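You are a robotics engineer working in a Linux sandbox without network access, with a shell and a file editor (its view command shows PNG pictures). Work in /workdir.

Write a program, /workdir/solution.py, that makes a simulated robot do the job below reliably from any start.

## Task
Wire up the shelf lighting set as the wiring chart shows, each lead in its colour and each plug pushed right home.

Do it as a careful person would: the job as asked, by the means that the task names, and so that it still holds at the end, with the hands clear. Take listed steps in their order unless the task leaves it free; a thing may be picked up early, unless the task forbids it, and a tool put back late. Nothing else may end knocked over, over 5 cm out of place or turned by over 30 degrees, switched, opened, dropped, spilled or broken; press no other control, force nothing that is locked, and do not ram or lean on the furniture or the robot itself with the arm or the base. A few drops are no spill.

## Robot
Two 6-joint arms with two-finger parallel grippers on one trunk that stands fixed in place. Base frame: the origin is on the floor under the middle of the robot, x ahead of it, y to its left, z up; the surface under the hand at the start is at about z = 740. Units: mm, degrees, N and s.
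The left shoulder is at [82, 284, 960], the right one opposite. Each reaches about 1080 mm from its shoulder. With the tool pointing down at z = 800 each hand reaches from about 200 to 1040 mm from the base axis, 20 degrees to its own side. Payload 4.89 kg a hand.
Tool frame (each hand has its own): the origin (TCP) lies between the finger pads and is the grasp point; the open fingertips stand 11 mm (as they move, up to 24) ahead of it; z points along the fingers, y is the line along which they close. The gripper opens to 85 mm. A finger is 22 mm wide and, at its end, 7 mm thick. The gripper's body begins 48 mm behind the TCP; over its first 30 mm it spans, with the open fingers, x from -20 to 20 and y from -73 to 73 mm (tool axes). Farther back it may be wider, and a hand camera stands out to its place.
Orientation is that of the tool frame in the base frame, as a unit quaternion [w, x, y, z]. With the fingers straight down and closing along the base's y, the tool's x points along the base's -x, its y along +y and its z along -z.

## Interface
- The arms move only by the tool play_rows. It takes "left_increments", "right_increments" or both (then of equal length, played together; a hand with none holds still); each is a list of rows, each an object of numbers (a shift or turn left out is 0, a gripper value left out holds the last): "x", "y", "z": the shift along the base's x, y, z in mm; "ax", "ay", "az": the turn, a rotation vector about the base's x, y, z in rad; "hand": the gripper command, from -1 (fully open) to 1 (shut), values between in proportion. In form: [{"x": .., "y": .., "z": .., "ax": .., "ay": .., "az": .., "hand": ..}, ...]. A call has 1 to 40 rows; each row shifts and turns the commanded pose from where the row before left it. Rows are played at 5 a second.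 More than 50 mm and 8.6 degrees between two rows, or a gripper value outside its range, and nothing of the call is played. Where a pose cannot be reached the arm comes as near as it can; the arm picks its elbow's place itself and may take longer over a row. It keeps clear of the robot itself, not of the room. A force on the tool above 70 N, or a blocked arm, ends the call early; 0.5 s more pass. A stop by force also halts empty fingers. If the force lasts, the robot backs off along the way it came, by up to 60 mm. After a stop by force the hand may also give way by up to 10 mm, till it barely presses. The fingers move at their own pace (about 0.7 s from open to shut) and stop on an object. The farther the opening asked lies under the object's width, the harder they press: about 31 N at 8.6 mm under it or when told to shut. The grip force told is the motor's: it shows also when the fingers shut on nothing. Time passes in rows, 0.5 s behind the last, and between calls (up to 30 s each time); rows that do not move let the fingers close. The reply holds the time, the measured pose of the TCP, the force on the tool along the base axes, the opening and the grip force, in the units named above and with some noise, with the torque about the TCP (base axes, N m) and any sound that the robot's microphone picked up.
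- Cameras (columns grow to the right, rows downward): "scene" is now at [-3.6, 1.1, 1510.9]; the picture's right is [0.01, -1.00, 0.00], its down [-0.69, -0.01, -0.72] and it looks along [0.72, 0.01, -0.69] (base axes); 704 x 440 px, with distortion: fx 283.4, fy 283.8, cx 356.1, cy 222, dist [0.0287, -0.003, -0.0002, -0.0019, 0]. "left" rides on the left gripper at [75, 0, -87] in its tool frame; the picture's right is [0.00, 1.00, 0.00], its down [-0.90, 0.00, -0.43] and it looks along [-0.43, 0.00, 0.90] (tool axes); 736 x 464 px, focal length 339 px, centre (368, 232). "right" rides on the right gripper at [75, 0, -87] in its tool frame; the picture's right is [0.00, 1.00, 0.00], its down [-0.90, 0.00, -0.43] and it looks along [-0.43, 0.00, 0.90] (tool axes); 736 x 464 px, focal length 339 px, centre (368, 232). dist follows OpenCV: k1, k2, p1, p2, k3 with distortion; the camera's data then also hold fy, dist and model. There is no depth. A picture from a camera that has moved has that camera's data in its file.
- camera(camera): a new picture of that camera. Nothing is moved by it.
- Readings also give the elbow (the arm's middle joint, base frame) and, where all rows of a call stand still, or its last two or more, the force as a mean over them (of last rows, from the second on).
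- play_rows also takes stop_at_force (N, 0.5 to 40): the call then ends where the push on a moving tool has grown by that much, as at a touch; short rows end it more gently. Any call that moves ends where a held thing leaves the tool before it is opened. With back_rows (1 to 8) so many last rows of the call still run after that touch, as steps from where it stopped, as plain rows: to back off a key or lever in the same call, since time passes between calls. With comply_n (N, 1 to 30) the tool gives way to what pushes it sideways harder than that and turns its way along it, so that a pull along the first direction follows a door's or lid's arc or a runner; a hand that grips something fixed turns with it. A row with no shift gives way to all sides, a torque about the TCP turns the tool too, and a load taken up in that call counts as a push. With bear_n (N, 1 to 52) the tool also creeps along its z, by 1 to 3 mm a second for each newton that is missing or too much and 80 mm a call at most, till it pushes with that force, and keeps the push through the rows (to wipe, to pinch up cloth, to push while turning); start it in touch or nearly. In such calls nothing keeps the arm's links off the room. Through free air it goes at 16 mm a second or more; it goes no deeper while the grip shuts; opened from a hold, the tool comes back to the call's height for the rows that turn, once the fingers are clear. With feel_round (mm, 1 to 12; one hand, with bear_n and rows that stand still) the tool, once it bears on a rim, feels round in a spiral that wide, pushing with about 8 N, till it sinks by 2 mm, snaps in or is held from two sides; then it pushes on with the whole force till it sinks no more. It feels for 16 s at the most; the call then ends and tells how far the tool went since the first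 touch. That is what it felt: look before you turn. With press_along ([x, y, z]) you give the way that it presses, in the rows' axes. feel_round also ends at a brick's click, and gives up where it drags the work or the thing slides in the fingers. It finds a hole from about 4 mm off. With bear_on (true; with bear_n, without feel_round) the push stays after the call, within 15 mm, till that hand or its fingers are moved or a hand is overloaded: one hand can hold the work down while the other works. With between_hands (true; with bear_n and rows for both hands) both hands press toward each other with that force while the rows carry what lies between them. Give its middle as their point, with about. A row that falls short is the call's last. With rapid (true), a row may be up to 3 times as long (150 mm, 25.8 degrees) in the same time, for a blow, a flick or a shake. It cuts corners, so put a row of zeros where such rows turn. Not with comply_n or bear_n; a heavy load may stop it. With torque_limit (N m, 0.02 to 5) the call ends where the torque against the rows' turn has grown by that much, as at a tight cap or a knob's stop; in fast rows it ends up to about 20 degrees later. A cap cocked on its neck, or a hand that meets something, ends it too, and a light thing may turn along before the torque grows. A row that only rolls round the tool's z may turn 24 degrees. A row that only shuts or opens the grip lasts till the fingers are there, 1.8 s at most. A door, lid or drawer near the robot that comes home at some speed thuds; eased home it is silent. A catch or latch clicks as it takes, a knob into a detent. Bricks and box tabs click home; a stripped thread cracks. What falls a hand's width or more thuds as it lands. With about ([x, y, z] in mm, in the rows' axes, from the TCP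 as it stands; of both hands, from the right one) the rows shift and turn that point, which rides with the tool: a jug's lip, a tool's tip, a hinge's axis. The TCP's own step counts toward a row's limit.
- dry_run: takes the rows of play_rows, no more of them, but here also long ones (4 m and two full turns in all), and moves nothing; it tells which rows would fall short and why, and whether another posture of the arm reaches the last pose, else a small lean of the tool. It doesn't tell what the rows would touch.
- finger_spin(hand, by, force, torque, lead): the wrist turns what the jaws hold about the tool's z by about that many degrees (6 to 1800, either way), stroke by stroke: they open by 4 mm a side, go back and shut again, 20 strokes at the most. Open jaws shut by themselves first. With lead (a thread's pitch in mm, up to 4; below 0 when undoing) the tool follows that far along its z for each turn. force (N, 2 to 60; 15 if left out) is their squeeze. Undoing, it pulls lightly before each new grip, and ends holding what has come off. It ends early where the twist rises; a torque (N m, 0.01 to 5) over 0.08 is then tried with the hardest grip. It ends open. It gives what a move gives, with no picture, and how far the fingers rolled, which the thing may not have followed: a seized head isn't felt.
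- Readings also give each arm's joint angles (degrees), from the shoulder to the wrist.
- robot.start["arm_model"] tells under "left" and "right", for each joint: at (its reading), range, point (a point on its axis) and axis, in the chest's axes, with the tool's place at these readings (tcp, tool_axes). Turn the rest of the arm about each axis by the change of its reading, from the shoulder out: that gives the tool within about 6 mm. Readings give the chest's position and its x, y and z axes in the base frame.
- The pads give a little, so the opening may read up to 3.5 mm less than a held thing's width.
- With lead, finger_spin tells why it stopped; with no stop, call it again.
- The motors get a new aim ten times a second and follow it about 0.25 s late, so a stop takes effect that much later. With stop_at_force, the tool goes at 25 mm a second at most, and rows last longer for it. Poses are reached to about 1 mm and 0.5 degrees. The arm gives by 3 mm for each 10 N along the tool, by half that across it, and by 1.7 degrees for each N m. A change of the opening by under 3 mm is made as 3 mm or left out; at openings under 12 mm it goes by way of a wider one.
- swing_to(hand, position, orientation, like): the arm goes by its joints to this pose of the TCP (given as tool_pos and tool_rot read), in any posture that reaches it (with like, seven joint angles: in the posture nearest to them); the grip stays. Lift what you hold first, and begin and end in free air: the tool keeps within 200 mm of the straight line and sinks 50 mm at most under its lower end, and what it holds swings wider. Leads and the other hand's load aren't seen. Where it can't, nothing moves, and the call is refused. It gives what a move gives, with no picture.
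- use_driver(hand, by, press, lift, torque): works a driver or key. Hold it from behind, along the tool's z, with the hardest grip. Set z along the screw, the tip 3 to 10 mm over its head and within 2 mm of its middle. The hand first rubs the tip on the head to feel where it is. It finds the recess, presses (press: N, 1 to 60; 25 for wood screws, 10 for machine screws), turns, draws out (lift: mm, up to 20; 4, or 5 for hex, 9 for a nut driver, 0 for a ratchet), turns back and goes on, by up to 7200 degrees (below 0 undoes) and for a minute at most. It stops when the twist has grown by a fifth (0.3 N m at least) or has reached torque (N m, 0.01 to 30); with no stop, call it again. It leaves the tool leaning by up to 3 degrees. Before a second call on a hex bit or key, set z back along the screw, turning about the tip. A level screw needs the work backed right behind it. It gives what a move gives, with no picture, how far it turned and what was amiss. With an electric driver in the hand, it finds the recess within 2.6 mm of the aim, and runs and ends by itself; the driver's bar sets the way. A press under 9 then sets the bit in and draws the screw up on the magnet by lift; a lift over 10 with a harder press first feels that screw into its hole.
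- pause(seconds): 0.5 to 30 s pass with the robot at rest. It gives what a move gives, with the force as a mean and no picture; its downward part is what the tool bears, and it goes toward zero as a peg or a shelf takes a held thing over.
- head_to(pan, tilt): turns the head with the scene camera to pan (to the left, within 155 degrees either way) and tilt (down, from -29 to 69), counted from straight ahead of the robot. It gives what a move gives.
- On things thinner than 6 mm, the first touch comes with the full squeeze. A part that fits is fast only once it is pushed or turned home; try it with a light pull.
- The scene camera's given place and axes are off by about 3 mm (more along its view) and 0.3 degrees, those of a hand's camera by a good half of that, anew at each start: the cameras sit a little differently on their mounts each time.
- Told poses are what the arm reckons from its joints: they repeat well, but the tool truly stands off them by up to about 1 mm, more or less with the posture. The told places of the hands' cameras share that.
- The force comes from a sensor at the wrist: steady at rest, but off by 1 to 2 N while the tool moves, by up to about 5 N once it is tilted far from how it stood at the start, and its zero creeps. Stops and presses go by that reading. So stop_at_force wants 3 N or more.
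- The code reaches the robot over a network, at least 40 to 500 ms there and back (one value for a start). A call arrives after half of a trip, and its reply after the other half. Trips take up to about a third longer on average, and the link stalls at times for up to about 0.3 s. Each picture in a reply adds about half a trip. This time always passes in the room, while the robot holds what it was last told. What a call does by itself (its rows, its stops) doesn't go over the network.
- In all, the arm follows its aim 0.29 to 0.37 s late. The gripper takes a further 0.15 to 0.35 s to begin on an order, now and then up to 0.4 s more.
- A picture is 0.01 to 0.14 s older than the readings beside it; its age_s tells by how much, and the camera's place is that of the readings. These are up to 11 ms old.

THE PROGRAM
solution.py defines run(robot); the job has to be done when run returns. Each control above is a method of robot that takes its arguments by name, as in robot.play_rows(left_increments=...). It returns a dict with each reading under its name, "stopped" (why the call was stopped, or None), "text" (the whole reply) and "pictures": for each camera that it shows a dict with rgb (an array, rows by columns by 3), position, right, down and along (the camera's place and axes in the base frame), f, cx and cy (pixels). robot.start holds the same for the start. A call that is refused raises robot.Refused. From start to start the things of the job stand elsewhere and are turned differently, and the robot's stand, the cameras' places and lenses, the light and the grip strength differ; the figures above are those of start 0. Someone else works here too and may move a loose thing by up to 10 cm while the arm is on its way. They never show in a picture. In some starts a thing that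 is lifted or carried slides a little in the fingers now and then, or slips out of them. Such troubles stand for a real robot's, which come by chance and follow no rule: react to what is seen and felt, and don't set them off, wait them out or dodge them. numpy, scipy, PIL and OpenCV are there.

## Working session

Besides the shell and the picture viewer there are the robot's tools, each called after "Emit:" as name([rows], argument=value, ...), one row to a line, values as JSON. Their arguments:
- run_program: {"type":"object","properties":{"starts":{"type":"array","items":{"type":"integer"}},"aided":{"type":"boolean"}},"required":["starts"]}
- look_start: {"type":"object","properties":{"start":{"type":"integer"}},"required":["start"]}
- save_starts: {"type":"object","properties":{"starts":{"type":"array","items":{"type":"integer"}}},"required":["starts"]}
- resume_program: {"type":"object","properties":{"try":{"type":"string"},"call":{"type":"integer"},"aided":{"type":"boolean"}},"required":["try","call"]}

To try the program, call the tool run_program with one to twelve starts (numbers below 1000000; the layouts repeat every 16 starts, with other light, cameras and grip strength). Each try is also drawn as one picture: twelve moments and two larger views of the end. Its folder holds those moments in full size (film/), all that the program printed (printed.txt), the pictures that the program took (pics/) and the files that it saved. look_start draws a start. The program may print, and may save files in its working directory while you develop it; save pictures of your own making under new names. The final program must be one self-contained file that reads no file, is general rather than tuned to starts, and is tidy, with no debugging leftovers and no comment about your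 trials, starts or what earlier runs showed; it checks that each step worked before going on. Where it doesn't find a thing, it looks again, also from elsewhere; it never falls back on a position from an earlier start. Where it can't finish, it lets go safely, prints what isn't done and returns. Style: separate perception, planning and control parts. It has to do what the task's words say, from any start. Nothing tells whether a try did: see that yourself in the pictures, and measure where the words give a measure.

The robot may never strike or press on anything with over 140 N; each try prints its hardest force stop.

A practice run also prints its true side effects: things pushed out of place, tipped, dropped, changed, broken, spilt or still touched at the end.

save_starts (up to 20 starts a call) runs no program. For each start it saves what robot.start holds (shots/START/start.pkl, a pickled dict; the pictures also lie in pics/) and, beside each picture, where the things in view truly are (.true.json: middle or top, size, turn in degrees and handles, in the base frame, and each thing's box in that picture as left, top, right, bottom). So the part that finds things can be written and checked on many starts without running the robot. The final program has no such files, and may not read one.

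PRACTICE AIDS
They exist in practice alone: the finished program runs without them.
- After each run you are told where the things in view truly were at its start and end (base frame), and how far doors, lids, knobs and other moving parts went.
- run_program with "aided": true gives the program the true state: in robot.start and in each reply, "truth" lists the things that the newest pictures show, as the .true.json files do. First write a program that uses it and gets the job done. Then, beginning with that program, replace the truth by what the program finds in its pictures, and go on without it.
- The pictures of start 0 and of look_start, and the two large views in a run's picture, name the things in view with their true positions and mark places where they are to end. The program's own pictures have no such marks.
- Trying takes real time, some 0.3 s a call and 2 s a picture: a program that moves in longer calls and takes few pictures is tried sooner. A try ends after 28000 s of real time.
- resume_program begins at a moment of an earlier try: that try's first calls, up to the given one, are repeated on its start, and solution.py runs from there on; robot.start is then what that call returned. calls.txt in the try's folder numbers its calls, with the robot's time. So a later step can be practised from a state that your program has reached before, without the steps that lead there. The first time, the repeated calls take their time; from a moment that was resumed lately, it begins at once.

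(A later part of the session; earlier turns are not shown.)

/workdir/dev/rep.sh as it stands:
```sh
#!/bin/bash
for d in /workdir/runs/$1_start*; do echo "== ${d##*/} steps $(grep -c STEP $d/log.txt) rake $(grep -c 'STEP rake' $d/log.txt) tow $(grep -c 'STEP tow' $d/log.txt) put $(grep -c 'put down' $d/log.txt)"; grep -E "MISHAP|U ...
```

Emit:
run_program(starts=[16,23,26,27,28,29,30,31], aided=true)

```text
start 16: the program ran to its end; ended at 1345 s after 803 calls; force stops 0; side effects: none; picture: runs/015_start16/film.png
truly, at the start (base frame, mm): red lead middle [655.0, 199.0, 743.0]; red plug middle [654.0, 460.0, 746.0], turned 0.0 degrees; red plug middle [657.0, -63.0, 746.0], turned -180.0 degrees; yellow lead middle [864.0, 39.0, 743.0]; yellow plug middle [853.0, 301.0, 746.0], turned 2.0 degrees; yellow plug middle [882.0, -223.0, 746.0], turned -176.0 degrees; blue lead middle [757.0, 51.0, 743.0]; blue plug middle [770.0, 314.0, 746.0], turned -3.0 degrees; blue plug middle [746.0, -212.0, 746.0], turned 177.0 degrees; white lead middle [631.0, 55.0, 743.0]; white plug middle [638.0, 317.0, 746.0], turned -2.0 degrees; white plug middle [623.0, -206.0, 746.0], turned 178.0 degrees; white lead middle [696.0, 18.0, 743.0]; white plug middle [711.0, 279.0, 746.0], turned -4.0 degrees; white plug middle [679.0, -242.0, 746.0], turned 176.0 degrees; white lead middle [803.0, -123.0, 744.0]
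truly, at the end (base frame, mm): red lead middle [758.0, 293.0, 751.0]; red plug middle [881.0, 425.0, 764.0], turned -90.0 degrees; red plug middle [881.0, 155.0, 764.0], turned -90.0 degrees; yellow lead middle [760.0, 252.0, 747.0]; yellow plug middle [883.0, 335.0, 764.0], turned -90.0 degrees; yellow plug middle [883.0, 120.0, 764.0], turned -90.0 degrees; blue lead middle [755.0, 186.0, 750.0]; blue plug middle [883.0, 245.0, 764.0], turned -90.0 degrees; blue plug middle [883.0, 85.0, 764.0], turned -90.0 degrees; white lead middle [772.0, -108.0, 751.0]; white plug middle [881.0, 50.0, 764.0], turned -90.0 degrees; white plug middle [881.0, -278.0, 764.0], turned -90.0 degrees; white lead middle [765.0, -5.0, 749.0]; white plug middle [881.0, 15.0, 764.0], turned -90.0 degrees; white plug middle [881.0, -130.0, 764.0], turned -90.0 degrees; white lead middle [788.0, -177.0, 748.0]
done 7, not done 0

start 23: the program ran to its end; ended at 1721 s after 788 calls; force stops 0; side effects: none; picture: runs/015_start23/film.png
truly, at the start (base frame, mm): red lead middle [662.0, 21.0, 743.0]; red plug middle [646.0, 282.0, 746.0], turned 3.0 degrees; red plug middle [678.0, -240.0, 746.0], turned -177.0 degrees; yellow lead middle [730.0, 89.0, 743.0]; yellow plug middle [717.0, 352.0, 746.0], turned 3.0 degrees; yellow plug middle [744.0, -174.0, 746.0], turned -177.0 degrees; blue lead middle [814.0, -65.0, 743.0]; blue plug middle [799.0, 197.0, 746.0], turned 4.0 degrees; blue plug middle [850.0, -325.0, 746.0], turned -172.0 degrees; white lead middle [642.0, -103.0, 743.0]; white plug middle [644.0, 158.0, 746.0], turned 0.0 degrees; white plug middle [639.0, -364.0, 746.0], turned 180.0 degrees; white lead middle [728.0, -217.0, 743.0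]; white plug middle [722.0, 44.0, 746.0], turned 2.0 degrees; white plug middle [736.0, -478.0, 746.0], turned -178.0 degrees; white lead middle [795.0, -74.0, 743.0]
truly, at the end (base frame, mm): red lead middle [759.0, 195.0, 750.0]; red plug middle [881.0, 325.0, 764.0], turned -90.0 degrees; red plug middle [881.0, 55.0, 764.0], turned -90.0 degrees; yellow lead middle [769.0, 168.0, 749.0]; yellow plug middle [883.0, 235.0, 764.0], turned -90.0 degrees; yellow plug middle [883.0, 20.0, 764.0], turned -90.0 degrees; blue lead middle [759.0, 104.0, 749.0]; blue plug middle [883.0, 145.0, 764.0], turned -90.0 degrees; blue plug middle [884.0, -15.0, 764.0], turned -90.0 degrees; white lead middle [773.0, -203.0, 750.0]; white plug middle [881.0, -50.0, 764.0], turned -90.0 degrees; white plug middle [881.0, -378.0, 764.0], turned -90.0 degrees; white lead middle [772.0, -294.0, 749.0]; white plug middle [881.0, -120.0, 764.0], turned -90.0 degrees; white plug middle [881.0, -452.0, 764.0], turned -90.0 degrees; white lead middle [806.0, -98.0, 751.0]
done 7, not done 0

start 26: the program ran to its end; ended at 1493 s after 766 calls; force stops 0; side effects: none; picture: runs/015_start26/film.png
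truly, at the start (base frame, mm): red lead middle [638.0, 56.0, 743.0]; red plug middle [653.0, 317.0, 746.0], turned -4.0 degrees; red plug middle [624.0, -205.0, 746.0], turned 177.0 degrees; yellow lead middle [696.0, -31.0, 743.0]; yellow plug middle [744.0, 221.0, 746.0], turned -8.0 degrees; yellow plug middle [691.0, -290.0, 746.0], turned 172.0 degrees; blue lead middle [826.0, -77.0, 743.0]; blue plug middle [838.0, 184.0, 746.0], turned -4.0 degrees; blue plug middle [804.0, -337.0, 746.0], turned 179.0 degrees; white lead middle [647.0, -88.0, 743.0]; white plug middle [676.0, 172.0, 746.0], turned -9.0 degrees; white plug middle [629.0, -348.0, 746.0], turned 174.0 degrees; white lead middle [727.0, -26.0, 743.0]; white plug middle [701.0, 234.0, 746.0], turned 6.0 degrees; white plug middle [755.0, -286.0, 749.0], turned -173.0 degrees; white lead middle [753.0, -199.0, 743.0]
truly, at the end (base frame, mm): red lead middle [758.0, 193.0, 750.0]; red plug middle [881.0, 325.0, 764.0], turned -90.0 degrees; red plug middle [881.0, 55.0, 764.0], turned -90.0 degrees; yellow lead middle [756.0, 135.0, 749.0]; yellow plug middle [883.0, 235.0, 764.0], turned -90.0 degrees; yellow plug middle [883.0, 20.0, 764.0], turned -90.0 degrees; blue lead middle [768.0, 112.0, 751.0]; blue plug middle [883.0, 145.0, 764.0], turned -90.0 degrees; blue plug middle [883.0, -15.0, 764.0], turned -90.0 degrees; white lead middle [769.0, -215.0, 750.0]; white plug middle [881.0, -50.0, 764.0], turned -90.0 degrees; white plug middle [881.0, -378.0, 764.0], turned -90.0 degrees; white lead middle [781.0, -89.0, 750.0]; white plug middle [881.0, -85.0, 764.0], turned -90.0 degrees; white plug middle [881.0, -230.0, 764.0], turned -90.0 degrees; white lead middle [785.0, -262.0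, 748.0]
done 7, not done 0

start 27: the program ran to its end; ended at 2014 s after 1136 calls; force stops 0; side effects: none; picture: runs/015_start27/film.png
truly, at the start (base frame, mm): red lead middle [665.0, 126.0, 743.0]; red plug middle [667.0, 387.0, 746.0], turned 0.0 degrees; red plug middle [664.0, -136.0, 746.0], turned 180.0 degrees; yellow lead middle [847.0, 61.0, 743.0]; yellow plug middle [845.0, 324.0, 746.0], turned 1.0 degrees; yellow plug middle [849.0, -203.0, 746.0], turned 180.0 degrees; blue lead middle [752.0, 143.0, 743.0]; blue plug middle [729.0, 404.0, 746.0], turned 9.0 degrees; blue plug middle [791.0, -116.0, 746.0], turned -174.0 degrees; white lead middle [706.0, 36.0, 743.0]; white plug middle [653.0, 290.0, 747.0], turned 12.0 degrees; white plug middle [746.0, -221.0, 746.0], turned -174.0 degrees; white lead middle [706.0, -93.0, 744.0]; white plug middle [699.0, 165.0, 746.0], turned 7.0 degrees; white plug middle [712.0, -352.0, 746.0], turned -173.0 degrees; white lead middle [768.0, -88.0, 743.0]
truly, at the end (base frame, mm): red lead middle [758.0, 293.0, 750.0]; red plug middle [881.0, 425.0, 764.0], turned -90.0 degrees; red plug middle [881.0, 155.0, 764.0], turned -90.0 degrees; yellow lead middle [769.0, 199.0, 749.0]; yellow plug middle [883.0, 335.0, 764.0], turned -90.0 degrees; yellow plug middle [883.0, 120.0, 764.0], turned -89.0 degrees; blue lead middle [756.0, 168.0, 749.0]; blue plug middle [883.0, 245.0, 764.0], turned -90.0 degrees; blue plug middle [883.0, 85.0, 764.0], turned -90.0 degrees; white lead middle [779.0, -164.0, 750.0]; white plug middle [881.0, -20.0, 764.0], turned -90.0 degrees; white plug middle [881.0, -352.0, 764.0], turned -90.0 degrees; white lead middle [782.0, -114.0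, 756.0]; white plug middle [881.0, 15.0, 764.0], turned -90.0 degrees; white plug middle [881.0, -130.0, 764.0], turned -90.0 degrees; white lead middle [779.0, -91.0, 752.0]
done 7, not done 0

start 28: the program ran to its end; ended at 1466 s after 737 calls; force stops 0; side effects: none; picture: runs/015_start28/film.png
truly, at the start (base frame, mm): red lead middle [687.0, 126.0, 743.0]; red plug middle [700.0, 386.0, 746.0], turned -4.0 degrees; red plug middle [668.0, -133.0, 746.0], turned 180.0 degrees; yellow lead middle [815.0, 33.0, 743.0]; yellow plug middle [842.0, 295.0, 746.0], turned -5.0 degrees; yellow plug middle [788.0, -229.0, 746.0], turned 174.0 degrees; blue lead middle [869.0, 103.0, 743.0]; blue plug middle [856.0, 366.0, 746.0], turned 3.0 degrees; blue plug middle [883.0, -160.0, 746.0], turned -177.0 degrees; white lead middle [630.0, -27.0, 743.0]; white plug middle [624.0, 235.0, 746.0], turned 1.0 degrees; white plug middle [635.0, -288.0, 746.0], turned -179.0 degrees; white lead middle [669.0, 56.0, 743.0]; white plug middle [658.0, 315.0, 746.0], turned 3.0 degrees; white plug middle [681.0, -200.0, 746.0], turned 170.0 degrees; white lead middle [751.0, -86.0, 743.0]
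truly, at the end (base frame, mm): red lead middle [758.0, 293.0, 749.0]; red plug middle [881.0, 425.0, 764.0], turned -90.0 degrees; red plug middle [881.0, 155.0, 764.0], turned -90.0 degrees; yellow lead middle [764.0, 263.0, 747.0]; yellow plug middle [883.0, 335.0, 764.0], turned -90.0 degrees; yellow plug middle [883.0, 120.0, 764.0], turned -90.0 degrees; blue lead middle [769.0, 216.0, 759.0]; blue plug middle [884.0, 245.0, 764.0], turned -90.0 degrees; blue plug middle [883.0, 85.0, 764.0], turned 90.0 degrees; white lead middle [769.0, -120.0, 750.0]; white plug middle [881.0, 50.0, 764.0], turned -90.0 degrees; white plug middle [881.0, -278.0, 764.0], turned -90.0 degrees; white lead middle [770.0, 2.0, 749.0]; white plug middle [881.0, 15.0, 764.0], turned -90.0 degrees; white plug middle [881.0, -130.0, 764.0], turned -90.0 degrees; white lead middle [786.0, -163.0, 748.0]
done 7, not done 0

start 29: the program ran to its end; ended at 1230 s after 752 calls; force stops 0; side effects: none; picture: runs/015_start29/film.png
truly, at the start (base frame, mm): red lead middle [671.0, 409.0, 743.0]; red plug middle [658.0, 670.0, 746.0], turned 3.0 degrees; red plug middle [684.0, 148.0, 746.0], turned -177.0 degrees; yellow lead middle [825.0, 411.0, 743.0]; yellow plug middle [768.0, 666.0, 746.0], turned 9.0 degrees; yellow plug middle [887.0, 157.0, 747.0], turned -177.0 degrees; blue lead middle [872.0, 236.0, 743.0]; blue plug middle [863.0, 500.0, 746.0], turned 2.0 degrees; blue plug middle [882.0, -26.0, 746.0], turned -177.0 degrees; white lead middle [656.0, 219.0, 743.0]; white plug middle [643.0, 480.0, 746.0], turned 3.0 degrees; white plug middle [669.0, -42.0, 746.0], turned -177.0 degrees; white lead middle [815.0, 270.0, 743.0];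 white plug middle [821.0, 531.0, 746.0], turned 1.0 degrees; white plug middle [811.0, 9.0, 746.0], turned 179.0 degrees; white lead middle [771.0, 153.0, 743.0]
truly, at the end (base frame, mm): red lead middle [758.0, 492.0, 750.0]; red plug middle [881.0, 625.0, 764.0], turned -90.0 degrees; red plug middle [881.0, 355.0, 764.0], turned -90.0 degrees; yellow lead middle [759.0, 450.0, 749.0]; yellow plug middle [883.0, 535.0, 764.0], turned -90.0 degrees; yellow plug middle [883.0, 320.0, 764.0], turned -90.0 degrees; blue lead middle [770.0, 420.0, 752.0]; blue plug middle [883.0, 445.0, 764.0], turned -90.0 degrees; blue plug middle [883.0, 285.0, 764.0], turned -13.0 degrees; white lead middle [768.0, 80.0, 754.0]; white plug middle [881.0, 250.0, 764.0], turned -90.0 degrees; white plug middle [881.0, -78.0, 764.0], turned -90.0 degrees; white lead middle [762.0, 87.0, 750.0]; white plug middle [881.0, 145.0, 764.0], turned -90.0 degrees; white plug middle [881.0, -4.0, 764.0], turned -90.0 degrees; white lead middle [774.0, 29.0, 753.0]
done 7, not done 0

start 30: the program ran to its end; ended at 1415 s after 767 calls; force stops 0; side effects: none; picture: runs/015_start30/film.png
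truly, at the start (base frame, mm): red lead middle [664.0, 207.0, 743.0]; red plug middle [666.0, 468.0, 746.0], turned 0.0 degrees; red plug middle [663.0, -55.0, 746.0], turned 180.0 degrees; yellow lead middle [792.0, 128.0, 743.0]; yellow plug middle [843.0, 385.0, 746.0], turned -8.0 degrees; yellow plug middle [740.0, -130.0, 746.0], turned 168.0 degrees; blue lead middle [813.0, 73.0, 743.0]; blue plug middle [794.0, 331.0, 746.0], turned -4.0 degrees; blue plug middle [877.0, -178.0, 746.0], turned -177.0 degrees; white lead middle [640.0, -46.0, 743.0]; white plug middle [648.0, 215.0, 746.0], turned -2.0 degrees; white plug middle [631.0, -308.0, 746.0], turned 178.0 degrees; white lead middle [752.0, 53.0, 743.0]; white plug middle [761.0, 314.0, 746.0], turned -1.0 degrees; white plug middle [744.0, -208.0, 746.0], turned 178.0 degrees; white lead middle [760.0, -13.0, 744.0]
truly, at the end (base frame, mm): red lead middle [759.0, 293.0, 751.0]; red plug middle [881.0, 425.0, 764.0], turned -90.0 degrees; red plug middle [881.0, 155.0, 764.0], turned -90.0 degrees; yellow lead middle [763.0, 256.0, 750.0]; yellow plug middle [883.0, 335.0, 764.0], turned -90.0 degrees; yellow plug middle [883.0, 120.0, 764.0], turned -90.0 degrees; blue lead middle [760.0, 204.0, 752.0]; blue plug middle [883.0, 245.0, 764.0], turned -90.0 degrees; blue plug middle [883.0, 85.0, 764.0], turned 90.0 degrees; white lead middle [750.0, -39.0, 752.0]; white plug middle [881.0, 15.0, 764.0], turned -90.0 degrees; white plug middle [881.0, -130.0, 764.0], turned -90.0 degrees; white lead middle [783.0, -98.0, 756.0]; white plug middle [881.0, 50.0, 764.0], turned -90.0 degrees; white plug middle [881.0, -278.0, 764.0], turned -90.0 degrees; white lead middle [772.0, -180.0,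 749.0]
done 7, not done 0

start 31: the program ran to its end; ended at 1537 s after 856 calls; force stops 0; side effects: none; picture: runs/015_start31/film.png
truly, at the start (base frame, mm): red lead middle [681.0, 44.0, 743.0]; red plug middle [676.0, 305.0, 746.0], turned 1.0 degrees; red plug middle [686.0, -218.0, 746.0], turned -179.0 degrees; yellow lead middle [786.0, 116.0, 743.0]; yellow plug middle [835.0, 375.0, 746.0], turned -11.0 degrees; yellow plug middle [738.0, -143.0, 746.0], turned 169.0 degrees; blue lead middle [792.0, -7.0, 743.0]; blue plug middle [853.0, 249.0, 746.0], turned -13.0 degrees; blue plug middle [733.0, -263.0, 746.0], turned 164.0 degrees; white lead middle [646.0, -122.0, 743.0]; white plug middle [628.0, 139.0, 746.0], turned 4.0 degrees; white plug middle [665.0, -382.0, 746.0], turned -176.0 degrees; white lead middle [711.0, -122.0, 743.0]; white plug middle [700.0, 139.0, 746.0], turned 3.0 degrees; white plug middle [723.0, -383.0, 746.0], turned -174.0 degrees; white lead middle [872.0, -253.0, 743.0]
truly, at the end (base frame, mm): red lead middle [758.0, 193.0, 751.0]; red plug middle [881.0, 325.0, 764.0], turned -90.0 degrees; red plug middle [881.0, 55.0, 764.0], turned -90.0 degrees; yellow lead middle [761.0, 155.0, 749.0]; yellow plug middle [883.0, 235.0, 764.0], turned -90.0 degrees; yellow plug middle [883.0, 20.0, 764.0], turned -90.0 degrees; blue lead middle [759.0, 92.0, 751.0]; blue plug middle [883.0, 145.0, 764.0], turned -90.0 degrees; blue plug middle [884.0, -15.0, 764.0], turned -90.0 degrees; white lead middle [773.0, -207.0, 752.0]; white plug middle [881.0, -50.0, 764.0], turned -90.0 degrees; white plug middle [881.0, -378.0, 764.0], turned -90.0 degrees; white lead middle [771.0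, -105.0, 751.0]; white plug middle [881.0, -85.0, 764.0], turned -90.0 degrees; white plug middle [881.0, -230.0, 764.0], turned -90.0 degrees; white lead middle [772.0, -282.0, 749.0]
done 7, not done 0
```

```bash
cd /workdir/dev; ./rep.sh 015; wc -l src/*.py
```

```text
== 015_start16 steps 18 rake 2 tow 1 put 0
[89] MISHAP there is no room for the fingers 
TRUE OUT [0.2 0.8 0.8 0.4 1.  1.  0.5 0.6 nan nan 0.7 nan 0.8 nan]
PAIRS right 2
[790] UNSEATED? SENSE 4.557324409927239 
TRUE OUT [0.2 0.8 0.8 0.4 1.  1.  0.5 0.6 nan nan 0.7 nan 0.8 nan]
PAIRS right 2
== 015_start23 steps 17 rake 0 tow 1 put 1
[387] MISHAP the fingers met something beside the plug 
[490] MISHAP the plug has slid in the fingers 
TRUE OUT [-1.4 -0.7 -0.5 -0.8 -0.2 -1.1 -0.6  nan -0.4  nan  nan  nan  0.2  0.3]
PAIRS right 2
TRUE OUT [-1.4 -0.7 -0.5 -0.8 -0.2 -1.1 -0.6  nan -0.4  nan  nan  nan  0.2  0.3]
PAIRS right 2
== 015_start26 steps 16 rake 0 tow 1 put 0
[471] MISHAP the fingers met something beside the plug 
TRUE OUT [0.4 1.  1.1 0.6 1.2 1.2 0.7 0.8 nan nan 0.9 nan 1.1 nan]
PAIRS right 2
TRUE OUT [0.4 1.  1.1 0.6 1.2 1.2 0.7 0.8 nan nan 0.9 nan 1.1 nan]
PAIRS right 2
== 015_start27 steps 34 rake 2 tow 7 put 0
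[248] MISHAP there is no room for the fingers 
[272] MISHAP the cord was caught or slipped 
[291] MISHAP there is no room for the fingers 
[314] MISHAP the cord was caught or slipped 
[333] MISHAP there is no room for the fingers 
[357] MISHAP the cord was caught or slipped 
[376] MISHAP there is no room for the fingers 
[398] MISHAP the cord was caught or slipped 
[417] MISHAP there is no room for the fingers 
[436] MISHAP there is no room for the fingers 
[460] MISHAP the cord was caught or slipped 
[479] MISHAP the plug isn't where it was seen 
[501] MISHAP the plug has been moved 
[600] MISHAP there is no room for the fingers 
[702] MISHAP there is no room for the fingers 
[824] MISHAP there is no room for the fingers 
TRUE OUT [-0.9 -0.6 -0.7 -1.3 -0.8 -0.9  nan -1.5  0.5  nan -1.7  nan  nan -1.9]
PAIRS right 2
TRUE OUT [-0.9 -0.6 -0.7 -1.3 -0.8 -0.9  nan -1.5 -1.5  nan -1.7  nan  nan -1.9]
PAIRS right 2
== 015_start28 steps 16 rake 2 tow 0 put 0
TRUE OUT [ 0.1  0.4  0.2 -0.5 -0.1 -0.2 -0.7 -0.8  nan  nan -1.1  nan -1.5  nan]
PAIRS right 2
TRUE OUT [ 0.1  0.4 -0.8 -0.5 -0.1 -0.2 -0.7 -0.8  nan  nan -1.1  nan -1.5  nan]
PAIRS right 2
== 015_start29 steps 17 rake 3 tow 0 put 0
[240] TEXT right hand out of reach, approached as far as the arm can: row 6 (row 6: joint 3 at its end (1 is at the shoulder); short by 9.0 mm and 7.0 degrees) 
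[240] SHORT {'left': (array([650.9, 679.8, 973.3]), array([780.4, 797. , 919.3])), 'right': (array([839.5,  82.3, 864. ]), array([780.4, 111.4, 919.3]))} 
TRUE OUT [0.3 0.8 0.9 0.4 0.9 0.9 0.4 nan nan 0.5 nan 0.5 0.5 nan]
PAIRS right 2
TRUE OUT [0.3 0.8 0.9 0.4 0.9 0.9 0.4 nan nan 0.5 nan 0.5 0.5 nan]
PAIRS right 2
== 015_start30 steps 16 rake 1 tow 0 put 1
[339] MISHAP the plug has slid in the fingers 
TRUE OUT [ 1.8  1.9  1.6  0.8  1.2  1.1  0.4  0.3  nan  nan -0.2  nan -0.8  nan]
PAIRS right 2
TRUE OUT [ 1.8  1.9  1.6  0.8  1.2  1.1  0.4  0.3  nan  nan -0.2  nan -0.8  nan]
PAIRS right 2
== 015_start31 steps 20 rake 3 tow 1 put 0
[211] MISHAP the cord was caught or slipped 
[272] MISHAP there is no room for the fingers 
[491] STOPPED stopped in row 2 (right hand): the held thing left the tool; the commanded pose is now the measured one 
[493] MISHAP the fingers didn't shut on the plug alone 
TRUE OUT [-0.   0.5  0.4 -0.1  0.4  0.4 -0.1 -0.1  nan  nan -0.1  nan -0.1  nan]
PAIRS right 2
TRUE OUT [-0.   0.5  0.4 -0.1  0.4 -0.6 -0.1 -0.1  nan  nan -0.1  nan -0.1  nan]
PAIRS right 2
    46 src/00_head.py
   170 src/10_geometry.py
   274 src/20_setup_vision.py
   604 src/30_lead_vision.py
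   391 src/40_planning.py
   153 src/50_rig.py
   242 src/60_skills.py
   218 src/70_job.py
  2098 total
```

```bash
cd /workdir/dev; cat src/00_head.py src/10_geometry.py src/20_setup_vision.py
```

```text
"""Wires up the shelf lighting set as its wiring chart shows.

Parts: geometry, perception (pictures -> sockets, chart, plugs, leads), planning (what to do
next, with which hand and grip), control (guarded motions and skills) and the job itself.
Lengths are in mm and angles in degrees, in the base frame, unless a name says otherwise.
"""
import itertools
import math
from dataclasses import dataclass, replace

import cv2
import numpy as np
from scipy import ndimage
from scipy.optimize import least_squares, linear_sum_assignment
from scipy.spatial.transform import Rotation

cv2.setNumThreads(1)

HANDS = ("left", "right")
COLOURS = ("red", "yellow", "blue", "white")
LETTERS = "ABCD"
UP = np.array([0.0, 0.0, 1.0])

# The robot
BENCH_Z = 740.0
CAMERA_MOUNT = np.array([75.0, 0.0, -87.0])
FULL_OPENING = 85.0
PAD_HALF_WIDTH = 11.0
PAD_THICKNESS = 7.0
TIP_OPEN = 11.0                 # fingertips ahead of the TCP, jaws wide open
TIP_SHUT = 24.0                 # the same with the jaws nearly shut
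WIDEST_HEADING = 160.0

# The lighting set
COLOURED_WIRING = {"red": ("POWER", "DRIVER"), "yellow": ("SENSE", "SENSOR"), "blue": ("DIM", "DIMMER")}
BODY_LENGTH = 27.0
BODY_WIDTH = 13.0
BODY_DIAGONAL = 18.2
BOOT_LENGTH = 10.0
PIN_LENGTH = {"red": 9.0, "yellow": 14.0, "blue": 14.0, "white": 9.0}
PIN_RADIUS = {"red": 2.75, "yellow": 1.75, "blue": 1.75, "white": 2.75}
CORD_LENGTH = 477.0
CORD_RADIUS = 2.0
RING_RADIUS = 7.5
SOCKET_HEIGHT = 23.8
BOX_HEIGHT = 62.0


# ======================================================================================
# Geometry
# ======================================================================================

def direction(heading):
    """Level unit vector at this angle from the base's x."""
    angle = math.radians(heading)
    return np.array([math.cos(angle), math.sin(angle), 0.0])


def heading_of(vector):
    return math.degrees(math.atan2(vector[1], vector[0]))


def wrap(angle):
    return (angle + 180.0) % 360.0 - 180.0


def frame(heading, pitch=0.0, roll=0.0):
    """Axes (forward, left, up) of something turned to a heading, nose raised by pitch."""
    return Rotation.from_euler("ZYX", [heading, -pitch, roll], degrees=True).as_matrix()


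def tool_axes(heading, tilt):
    """Tool pointing down and leaning forward by tilt, camera behind, jaws closing sideways."""
    return frame(heading, tilt) @ np.diag([-1.0, 1.0, -1.0])


def grid(xs, ys):
    return np.stack(np.meshgrid(xs, ys, indexing="ij"), -1)


def sample(image, uv, outside=0):
    """Bilinear samples of an image at (column, row) positions of any shape."""
    flat = np.asarray(uv, np.float32).reshape(-1, 2)
    count = len(flat)
    padded = np.zeros((-(-count // 1024) * 1024, 2), np.float32)
    padded[:count] = flat
    values = cv2.remap(image, padded.reshape(-1, 1024, 2), None, cv2.INTER_LINEAR,
                       borderValue=(outside,) * 4)
    return values.reshape(len(padded), -1)[:count].reshape(np.shape(uv)[:-1] + image.shape[2:])


@dataclass
class Pose:
    """A TCP position with the tool's heading and forward tilt."""
    point: np.ndarray
    heading: float
    tilt: float

    @property
    def axes(self):
        return tool_axes(self.heading, self.tilt)

    def shifted(self, shift):
        return Pose(self.point + shift, self.heading, self.tilt)

    def at_height(self, z):
        return Pose(np.array([self.point[0], self.point[1], z]), self.heading, self.tilt)

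    def towards(self, other, share):
        return Pose(self.point + share * (other.point - self.point),
                    self.heading + share * (other.heading - self.heading), self.tilt + share * (other.tilt - self.tilt))

    @staticmethod
    def for_camera(place, heading, tilt):
        return Pose(np.asarray(place, float) - tool_axes(heading, tilt) @ CAMERA_MOUNT, heading, tilt)


class View:
    """A hand camera's picture with its pinhole model and the tool pose it was taken from."""

    def __init__(self, picture, tool_point, tool_rotation, opening, mount, mount_axes):
        self.rgb = np.ascontiguousarray(picture["rgb"])
        self.focal = float(picture["f"])
        self.centre = np.array([picture["cx"], picture["cy"]], float) - 0.5
        if picture.get("dist") is not None:
            lens = np.array([[self.focal, 0, self.centre[0]],
                             [0, picture.get("fy", self.focal), self.centre[1]], [0, 0, 1]])
            square = lens.copy()
            square[1, 1] = self.focal
            self.rgb = cv2.undistort(self.rgb, lens, np.array(picture["dist"], float), None, square)
        self.tool_point, self.tool_rotation, self.opening = tool_point, tool_rotation, opening
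        self.axes = tool_rotation @ mount_axes
        self.place = self.from_tool(mount)

    def depth(self, points):
        return (points - self.place) @ self.axes[:, 2]

    def project(self, points):
        local = (points - self.place) @ self.axes
        return self.centre + self.focal * local[..., :2] / np.maximum(local[..., 2:], 1.0)

    def rays(self, uv):
        flat = (np.asarray(uv, float) - self.centre) / self.focal
        return flat @ self.axes[:, :2].T + self.axes[:, 2]

    def on_plane(self, uv, point, normal):
        rays = self.rays(uv)
        return self.place + rays * (((point - self.place) @ normal) / (rays @ normal))[..., None]

    def from_tool(self, points):
        return self.tool_point + points @ self.tool_rotation.T

    def to_tool(self, points):
        return (points - self.tool_point) @ self.tool_rotation

    def gripper_mask(self):
        """True where the hand's own fingers and links fill the picture."""
        mask = np.zeros(self.rgb.shape[:2], np.uint8)
        half = self.opening / 2
        tip = TIP_OPEN + (TIP_SHUT - TIP_OPEN) * math.sqrt(max(0.0, 1 - (half / 42.5) ** 2))
        for side in (-1, 1):
            parts = ([(x, y, z) for x in (-12, 12) for y in (half - 1, half + 15)
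                      for z in (tip + 1.5, tip - 40)],
                     [(x, y, z) for x in (-20, 20) for y, z in
                      ((half - 1, tip - 38), (half + 32, tip - 30), (75, -55), (10, -55))])
            for corners in parts:
                uv = self.project(self.from_tool(np.array(corners, float) * [1, side, 1]))
                cv2.fillConvexPoly(mask, cv2.convexHull(uv.round().astype(np.int32)), 1)
        mask[-25:] = 1
        return mask > 0


class Kinematics:
    """One arm's chain, for telling beforehand whether poses are in reach."""
    JOINTS = [0, 1, 3, 4, 5, 6]
    LIMIT_MARGIN = 4.0
    LEAST_ELBOW_BEND = 22.0

    def __init__(self, start, hand):
        model = start["arm_model"][hand]
        chest = np.array(start["chest axes"], float).T
        origin = np.array(start["chest position"], float)
        self.rest = np.radians(np.array(model["at"], float)[self.JOINTS])
        limits = np.array(model["range"], float)[self.JOINTS] + [self.LIMIT_MARGIN, -self.LIMIT_MARGIN]
        limits[2, 0] = self.LEAST_ELBOW_BEND
        self.limits = np.radians(limits)
        self.points = np.array(model["point"], float)[self.JOINTS] @ chest.T + origin
        axes = np.array(model["axis"], float)[self.JOINTS] @ chest.T
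        self.axes = axes / np.linalg.norm(axes, axis=1, keepdims=True)
        self.tcp = chest @ np.array(model["tcp"], float) + origin
        self.tool = chest @ np.array(model["tool_axes"], float).T

    def forward(self, angles):
        rotation, shift, points, axes = np.eye(3), np.zeros(3), [], []
        for point, axis, turn in zip(self.points, self.axes, angles - self.rest):
            points.append(rotation @ point + shift)
            axes.append(rotation @ axis)
            step = cv2.Rodrigues(axis * turn)[0]
            shift = shift + rotation @ (point - step @ point)
            rotation = rotation @ step
        return rotation @ self.tcp + shift, rotation @ self.tool, np.array(points), np.array(axes)

    def reaches(self, pose):
        """Whether the arm gets there in its usual posture, well within its joints' ranges."""
        angles, goal = self.rest.copy(), pose.axes
        angles[5] += math.radians(pose.heading) * self.axes[5, 2]
        for _ in range(25):
            tcp, rotation, points, axes = self.forward(angles)
            error = np.r_[pose.point - tcp, 300 * cv2.Rodrigues(goal @ rotation.T)[0].ravel()]
            if np.linalg.norm(error) < 1.0:
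                return bool(np.all((angles >= self.limits[:, 0]) & (angles <= self.limits[:, 1])))
            jacobian = np.vstack([np.cross(axes, tcp - points).T, 300 * axes.T])
            step = np.linalg.solve(jacobian.T @ jacobian + 25 * np.eye(6), jacobian.T @ error)
            angles = angles + step * min(1.0, 0.4 / np.abs(step).max())
            angles[2] = max(angles[2], 0.15)
        return False


# ======================================================================================
# Perception: the hand cameras' mounts, the sockets and the chart
# ======================================================================================

PAD_OUTLINE = (9.6, 10.2, 6.4)      # x and z of a pad's rounded corner, and its plate's thickness


def true_mount(views):
    """Where a camera really sits (tool axes), from the outline of the open fingers."""
    view, edges, outward = views[0], [], []
    half, side_x = view.opening / 2, PAD_HALF_WIDTH
    corner_x, corner_z, plate = PAD_OUTLINE
    for side in (-1, 1):
        for first, last, count, normal in (
                ((corner_x, half + 1.5, corner_z), (corner_x, half + 5, corner_z), 10, (0, 0, 1)),
                ((5, half, TIP_OPEN), (-5, half, TIP_OPEN), 8, (0, -1, 0)),
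                ((-side_x, half, TIP_OPEN - 8), (-side_x, half, TIP_OPEN - 30), 10, (0, -1, 0)),
                ((side_x, half + plate, TIP_OPEN - 4), (side_x, half + plate, TIP_OPEN - 9), 6, (0, 1, 0))):
            edges.append(np.linspace(first, last, count) * [1, side, 1])
            outward.append(np.tile(np.array(normal) * [1, side, 1], (count, 1)))
    edges, outward = view.from_tool(np.vstack(edges)), np.vstack(outward) @ view.tool_rotation.T
    brightness = np.mean([np.sqrt(v.rgb.max(-1).astype(np.float32)) for v in views], axis=0)
    brightness = cv2.GaussianBlur(brightness, (0, 0), 0.7)
    error = np.zeros(3)
    for step, count in ((0.5, 12), (0.1, 6)):
        steps = np.arange(-count, count + 1) * step
        errors = error + np.stack(np.meshgrid(steps, steps, steps), -1).reshape(-1, 3)
        moved = edges - (errors @ view.tool_rotation.T)[:, None]
        contrast = (sample(brightness, view.project(moved + 0.45 * outward))
                    - sample(brightness, view.project(moved - 0.45 * outward)))
        error = errors[(contrast.mean(1) - 0.002 * (errors ** 2).sum(1)).argmax()]
    return view.to_tool(view.place) + error


@dataclass(eq=False)
class Socket:
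    point: np.ndarray
    colour: str
    on_controller: bool
    glyph: np.ndarray = None        # the letter printed over it, if any
    name: str = ""


@dataclass
class Row:
    """The boxes' front faces: a point on them and the way that plugs go in."""
    middle: np.ndarray
    heading: float
    sockets: list

    @property
    def inward(self):
        return direction(self.heading)

    @property
    def leftward(self):
        return direction(self.heading + 90)

    def gap(self, points):
        """How far points lie in front of the faces."""
        return (self.middle - points) @ self.inward


def face_picture(view, point, leftward, half_width, below, above, step):
    """The upright plane through a point, seen square on; also each pixel's place."""
    offsets = grid(np.arange(above, -below - 1e-6, -step), np.arange(half_width, -half_width - 1e-6, -step))
    places = point + offsets[..., :1] * UP + offsets[..., 1:] * leftward
    return sample(view.rgb, view.project(places)).astype(np.float32), places


def ring_response(picture, step):
    """How well each pixel of a square-on picture does as the middle of a socket's ring and hole."""
    logs = cv2.GaussianBlur(np.log(picture + 12), (0, 0), 0.6 / step)
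    gx, gy = cv2.Sobel(logs, -1, 1, 0) / (8 * step), cv2.Sobel(logs, -1, 0, 1) / (8 * step)
    energy = (gx ** 2 + gy ** 2).mean(-1) + 0.025 ** 2
    cos2, sin2 = (gx ** 2 - gy ** 2).mean(-1) / energy, (2 * gx * gy).mean(-1) / energy
    reach = math.ceil(10 / step)
    dy, dx = np.mgrid[-reach:reach + 1, -reach:reach + 1] * step
    radius, angle = np.hypot(dx, dy), np.arctan2(dy, dx)

    def mean_over(image, weight, factor=1.0):
        return cv2.filter2D(image, -1, (weight * factor / weight.sum()).astype(np.float32))

    def roundness(weight):
        return np.maximum(mean_over(cos2, weight, np.cos(2 * angle)) + mean_over(sin2, weight, np.sin(2 * angle)), 0)

    rim, hole = np.exp(-0.5 * ((radius - RING_RADIUS) / 0.6) ** 2), np.exp(-0.5 * ((radius - 3.0) / 0.7) ** 2)
    quarters = np.array([roundness(rim * np.maximum(np.cos(angle - turn), 0) ** 4)
                         for turn in np.arange(4) * math.pi / 2])
    bright = logs.max(-1)
    ring = 1.0 * (np.abs(radius - 5.5) < 0.7)
    level = mean_over(bright, ring)
    spread = np.sqrt(np.maximum(mean_over(bright ** 2, ring) - level ** 2, 0))
    dark_hole = np.clip((level - mean_over(bright, 1.0 * (radius < 1.3))) / 0.2, 0.3, 1)
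    return np.sqrt((quarters.min(0) + quarters.mean(0)) / 2 * roundness(hole)) * dark_hole / (1 + (spread / 0.2) ** 2)


def peak_offset(values):
    """Where between three samples their parabola peaks."""
    bend = values[0] - 2 * values[1] + values[2]
    return 0.0 if bend >= 0 else float(np.clip(0.5 * (values[0] - values[2]) / bend, -0.5, 0.5))


def ring_peaks(picture, places, step, least):
    """(response, place) of the rings in a square-on picture."""
    response = ring_response(picture, step)
    peaks = (response == ndimage.maximum_filter(response, round(16 / step))) & (response > least)
    found = []
    for i, j in np.argwhere(peaks[1:-1, 1:-1]) + 1:
        place = (places[i, j] + peak_offset(response[i - 1:i + 2, j]) * (places[i + 1, j] - places[i, j])
                 + peak_offset(response[i, j - 1:j + 2]) * (places[i, j + 1] - places[i, j]))
        found.append((float(response[i, j]), place))
    return found


def rings_in_view(view, socket_z):
    """Sockets that a picture shows, as (response, place), trying several distances to the faces."""
    leftward, step, best = np.array([0.0, 1.0, 0.0]), 0.6, []
    for distance in (110, 135, 160, 185, 215, 250):
        point = np.array([view.place[0] + distance, view.place[1], socket_z])
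        picture, places = face_picture(view, point, leftward, 1.15 * distance, 24, 24, step)
        rings = ring_peaks(picture, places, step, 0.55)
        if sum(r for r, _ in rings) > sum(r for r, _ in best):
            best = rings
    return [(r, view.on_plane(view.project(p), socket_z * UP, UP)) for r, p in best]


def socket_from(view, point, leftward):
    """Reads a socket's colour, the shade of its box and the letter over it."""
    step = 0.4
    picture, places = face_picture(view, point, leftward, 14, 12, 26, step)
    radius = np.linalg.norm(places - point, axis=-1)
    ring = np.median(picture[(radius > 4.8) & (radius < 6.5)], axis=0) + 4
    face = np.median(picture[(radius > 9) & (radius < 12) & (places[..., 2] < point[2] + 5)], axis=0) + 4
    red, blue = math.log(ring[0] / ring[1]), math.log(ring[2] / ring[1])
    colour = "red" if red > 0.5 else "yellow" if blue < -0.65 else "blue" if blue - red > 0.5 else "white"
    grey = picture.mean(-1)[:round(18 / step)]
    letters = glyphs(1 - grey / np.maximum(np.percentile(grey, 85, axis=1, keepdims=True), 1), 8 / step, 17 / step)
    glyph = min(letters, key=lambda g: abs(g[0][0] - grey.shape[1] / 2))[1] if letters else None
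    return Socket(point, colour, bool(face.mean() < 55 and face.max() < 0.75 * ring.max()), glyph)


def find_row(views, bench_z):
    """All sockets that the pictures show, from left to right, or None."""
    socket_z = bench_z + SOCKET_HEIGHT
    seen = [(response, place, view) for view in views for response, place in rings_in_view(view, socket_z)]
    if len(seen) < 4:
        return None
    places = np.array([place for _, place, _ in seen])
    lines = [np.polyfit([a[1], b[1]], [a[0], b[0]], 1) for a, b in itertools.combinations(places, 2)
             if abs(a[1] - b[1]) > 100]
    if not lines:
        return None
    inside = max((np.abs(np.polyval(line, places[:, 1]) - places[:, 0]) < 5 for line in lines), key=np.sum)
    line = np.polyfit(places[inside, 1], places[inside, 0], 1)
    row = Row(places[inside].mean(0), -math.degrees(math.atan(line[0])), [])
    seen = [(view.on_plane(view.project(place), row.middle, row.inward), view)
            for (_, place, view), keep in zip(seen, inside) if keep]
    for place, view in sorted(seen, key=lambda s: abs(s[0][1] - s[1].place[1])):
        if all(np.linalg.norm(place - socket.point) > 15 for socket in row.sockets):
            socket = socket_from(view, place, row.leftward)
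            socket.point = np.array([place[0], place[1], socket_z])
            row.sockets.append(socket)
    row.sockets.sort(key=lambda socket: -socket.point[1])
    row.middle = (row.sockets[0].point + row.sockets[-1].point) / 2
    return row


def socket_in_view(view, expected, row):
    """Where a picture shows the socket on its face, near the expected place, or None."""
    step = 0.35
    picture, places = face_picture(view, expected, row.leftward, 18, 18, 18, step)
    rings = [r for r in ring_peaks(picture, places, step, 0.45) if np.linalg.norm(r[1] - expected) < 6]
    return max(rings, key=lambda ring: ring[0])[1] if rings else None


GLYPH_SIZE = 24


def normal_glyph(ink):
    glyph = cv2.GaussianBlur(cv2.resize(ink, (GLYPH_SIZE, GLYPH_SIZE), interpolation=cv2.INTER_AREA), (0, 0), 1.3)
    glyph = glyph - glyph.mean()
    return glyph / (np.linalg.norm(glyph) + 1e-9)


def glyphs(ink, lowest, highest):
    """(middle, normalised picture) of each blot of ink that is as high as a letter."""
    _, labels, boxes, middles = cv2.connectedComponentsWithStats((ink > 0.55 * np.percentile(ink, 98)).astype(np.uint8))
    return [(middles[k], normal_glyph((ink * (labels == k))[y:y + h, x:x + w].astype(np.float32)))
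            for k, (x, y, w, h, _) in enumerate(boxes) if k and lowest <= h <= highest and 0.5 * h <= w <= 1.4 * h]


def drawn_letters():
    """Plain sans-serif A, B, C and D."""
    def arc(x, y, rx, ry, first, last):
        angles = np.radians(np.linspace(first, last, 20))
        return list(zip(x + rx * np.cos(angles), y + ry * np.sin(angles)))

    strokes = {"A": [[(8, 96), (50, 4), (92, 96)], [(24, 68), (76, 68)]],
               "B": [[(10, 7)] + arc(58, 28, 26, 21, -90, 90) + [(10, 49)],
                     [(10, 7), (10, 93)] + arc(60, 71, 30, 22, 90, -90)],
               "C": [arc(52, 50, 43, 43, 35, 325)],
               "D": [[(10, 7), (10, 93)] + arc(42, 50, 48, 43, 90, -90) + [(10, 7)]]}
    letters = []
    for letter in LETTERS:
        canvas = np.zeros((100, 100), np.uint8)
        cv2.polylines(canvas, [np.array(s).round().astype(np.int32) for s in strokes[letter]], False, 1, 15)
        letters.append(normal_glyph(canvas.astype(np.float32)))
    return letters


def read_letters(found):
    """The order of A to D that fits these glyphs best, or None where they don't fit."""
    if len(found) != len(LETTERS) or any(glyph is None for glyph in found):
        return None
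    fit = np.array([[float((glyph * letter).sum()) for letter in drawn_letters()] for glyph in found])
    rows, columns = linear_sum_assignment(-fit)
    if fit[rows, columns].min() < 0.55 or (fit.argmax(1) != columns).sum() > 1:
        return None
    return [LETTERS[k] for k in columns]


def chart_bars(view):
    """The coloured lines of the chart from top to bottom: (colour, left end, right end), in an
    upright copy of the picture, which is returned too."""
    picture = np.ascontiguousarray(view.rgb[::-1, ::-1])
    logs = np.log(cv2.GaussianBlur(picture.astype(np.float32), (0, 0), 0.8) + 8)
    paper = cv2.morphologyEx(logs, cv2.MORPH_CLOSE, np.ones((21, 1), np.uint8))
    tint = logs - paper
    red, blue = tint[..., 0] - tint[..., 1], tint[..., 2] - tint[..., 1]
    masks = {"red": (red > 0.45) & (blue > -0.3), "yellow": (blue < -0.4) & (red < 0.45), "blue": blue - red > 0.45}
    options = []
    for colour, mask in masks.items():
        mask = cv2.morphologyEx(mask.astype(np.uint8), cv2.MORPH_CLOSE, np.ones((3, 5), np.uint8))
        _, labels, boxes, _ = cv2.connectedComponentsWithStats(mask)
        bars = []
        for k, (x, _, w, _, area) in enumerate(boxes):
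            if k and w > 60 and area < 0.1 * w * w:
                rows, columns = np.nonzero(labels == k)
                line = np.polyfit(columns, rows, 1)
                bars.append((colour, np.array([x, np.polyval(line, x)]), np.array([x + w, np.polyval(line, x + w)])))
        options.append(bars)
    for bars in itertools.product(*options):
        bars = sorted(bars, key=lambda bar: bar[2][1])
        length = np.linalg.norm(bars[1][2] - bars[1][1])
        steps = np.diff([np.r_[bar[1], bar[2]] for bar in bars], axis=0)
        if np.abs(steps[1] - steps[0]).max() < 0.05 * length and 0.1 * length < steps[0, 3] < 0.35 * length:
            return bars, picture
    return None, picture


def read_chart(view):
    """The lights' letters for channels 1 to 4, or None where the picture doesn't show them well."""
    bars, picture = chart_bars(view)
    if bars is None:
        return None
    grey = picture.astype(np.float32).mean(-1)
    start, down, across = bars[2][2], bars[2][2] - bars[1][2], bars[2][2] - bars[2][1]
    found = []
    for _ in LETTERS:
        start = start + down
        offsets = grid(np.linspace(-0.6, 0.6, 60), np.arange(220) * 0.004)
        cell = sample(grey, start + offsets[..., :1] * down + offsets[..., 1:] * across, 255)
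        ink = 1 - cell / cv2.morphologyEx(cell, cv2.MORPH_CLOSE, np.ones((15, 15), np.uint8)).clip(1)
        word = sorted((g for g in glyphs(ink, 15, 32) if abs(g[0][1] - 30) < 15), key=lambda g: g[0][0])
        if len(word) < 3 or word[-1][0][0] < 142:
            return None
        (column, line), letter = word[-1]
        found.append(letter)
        miss = (line - 29.5) / 50
        start, down, across = start + miss * down, down * (1 + 0.5 * miss), across * column / 162
    return read_letters(found)
```

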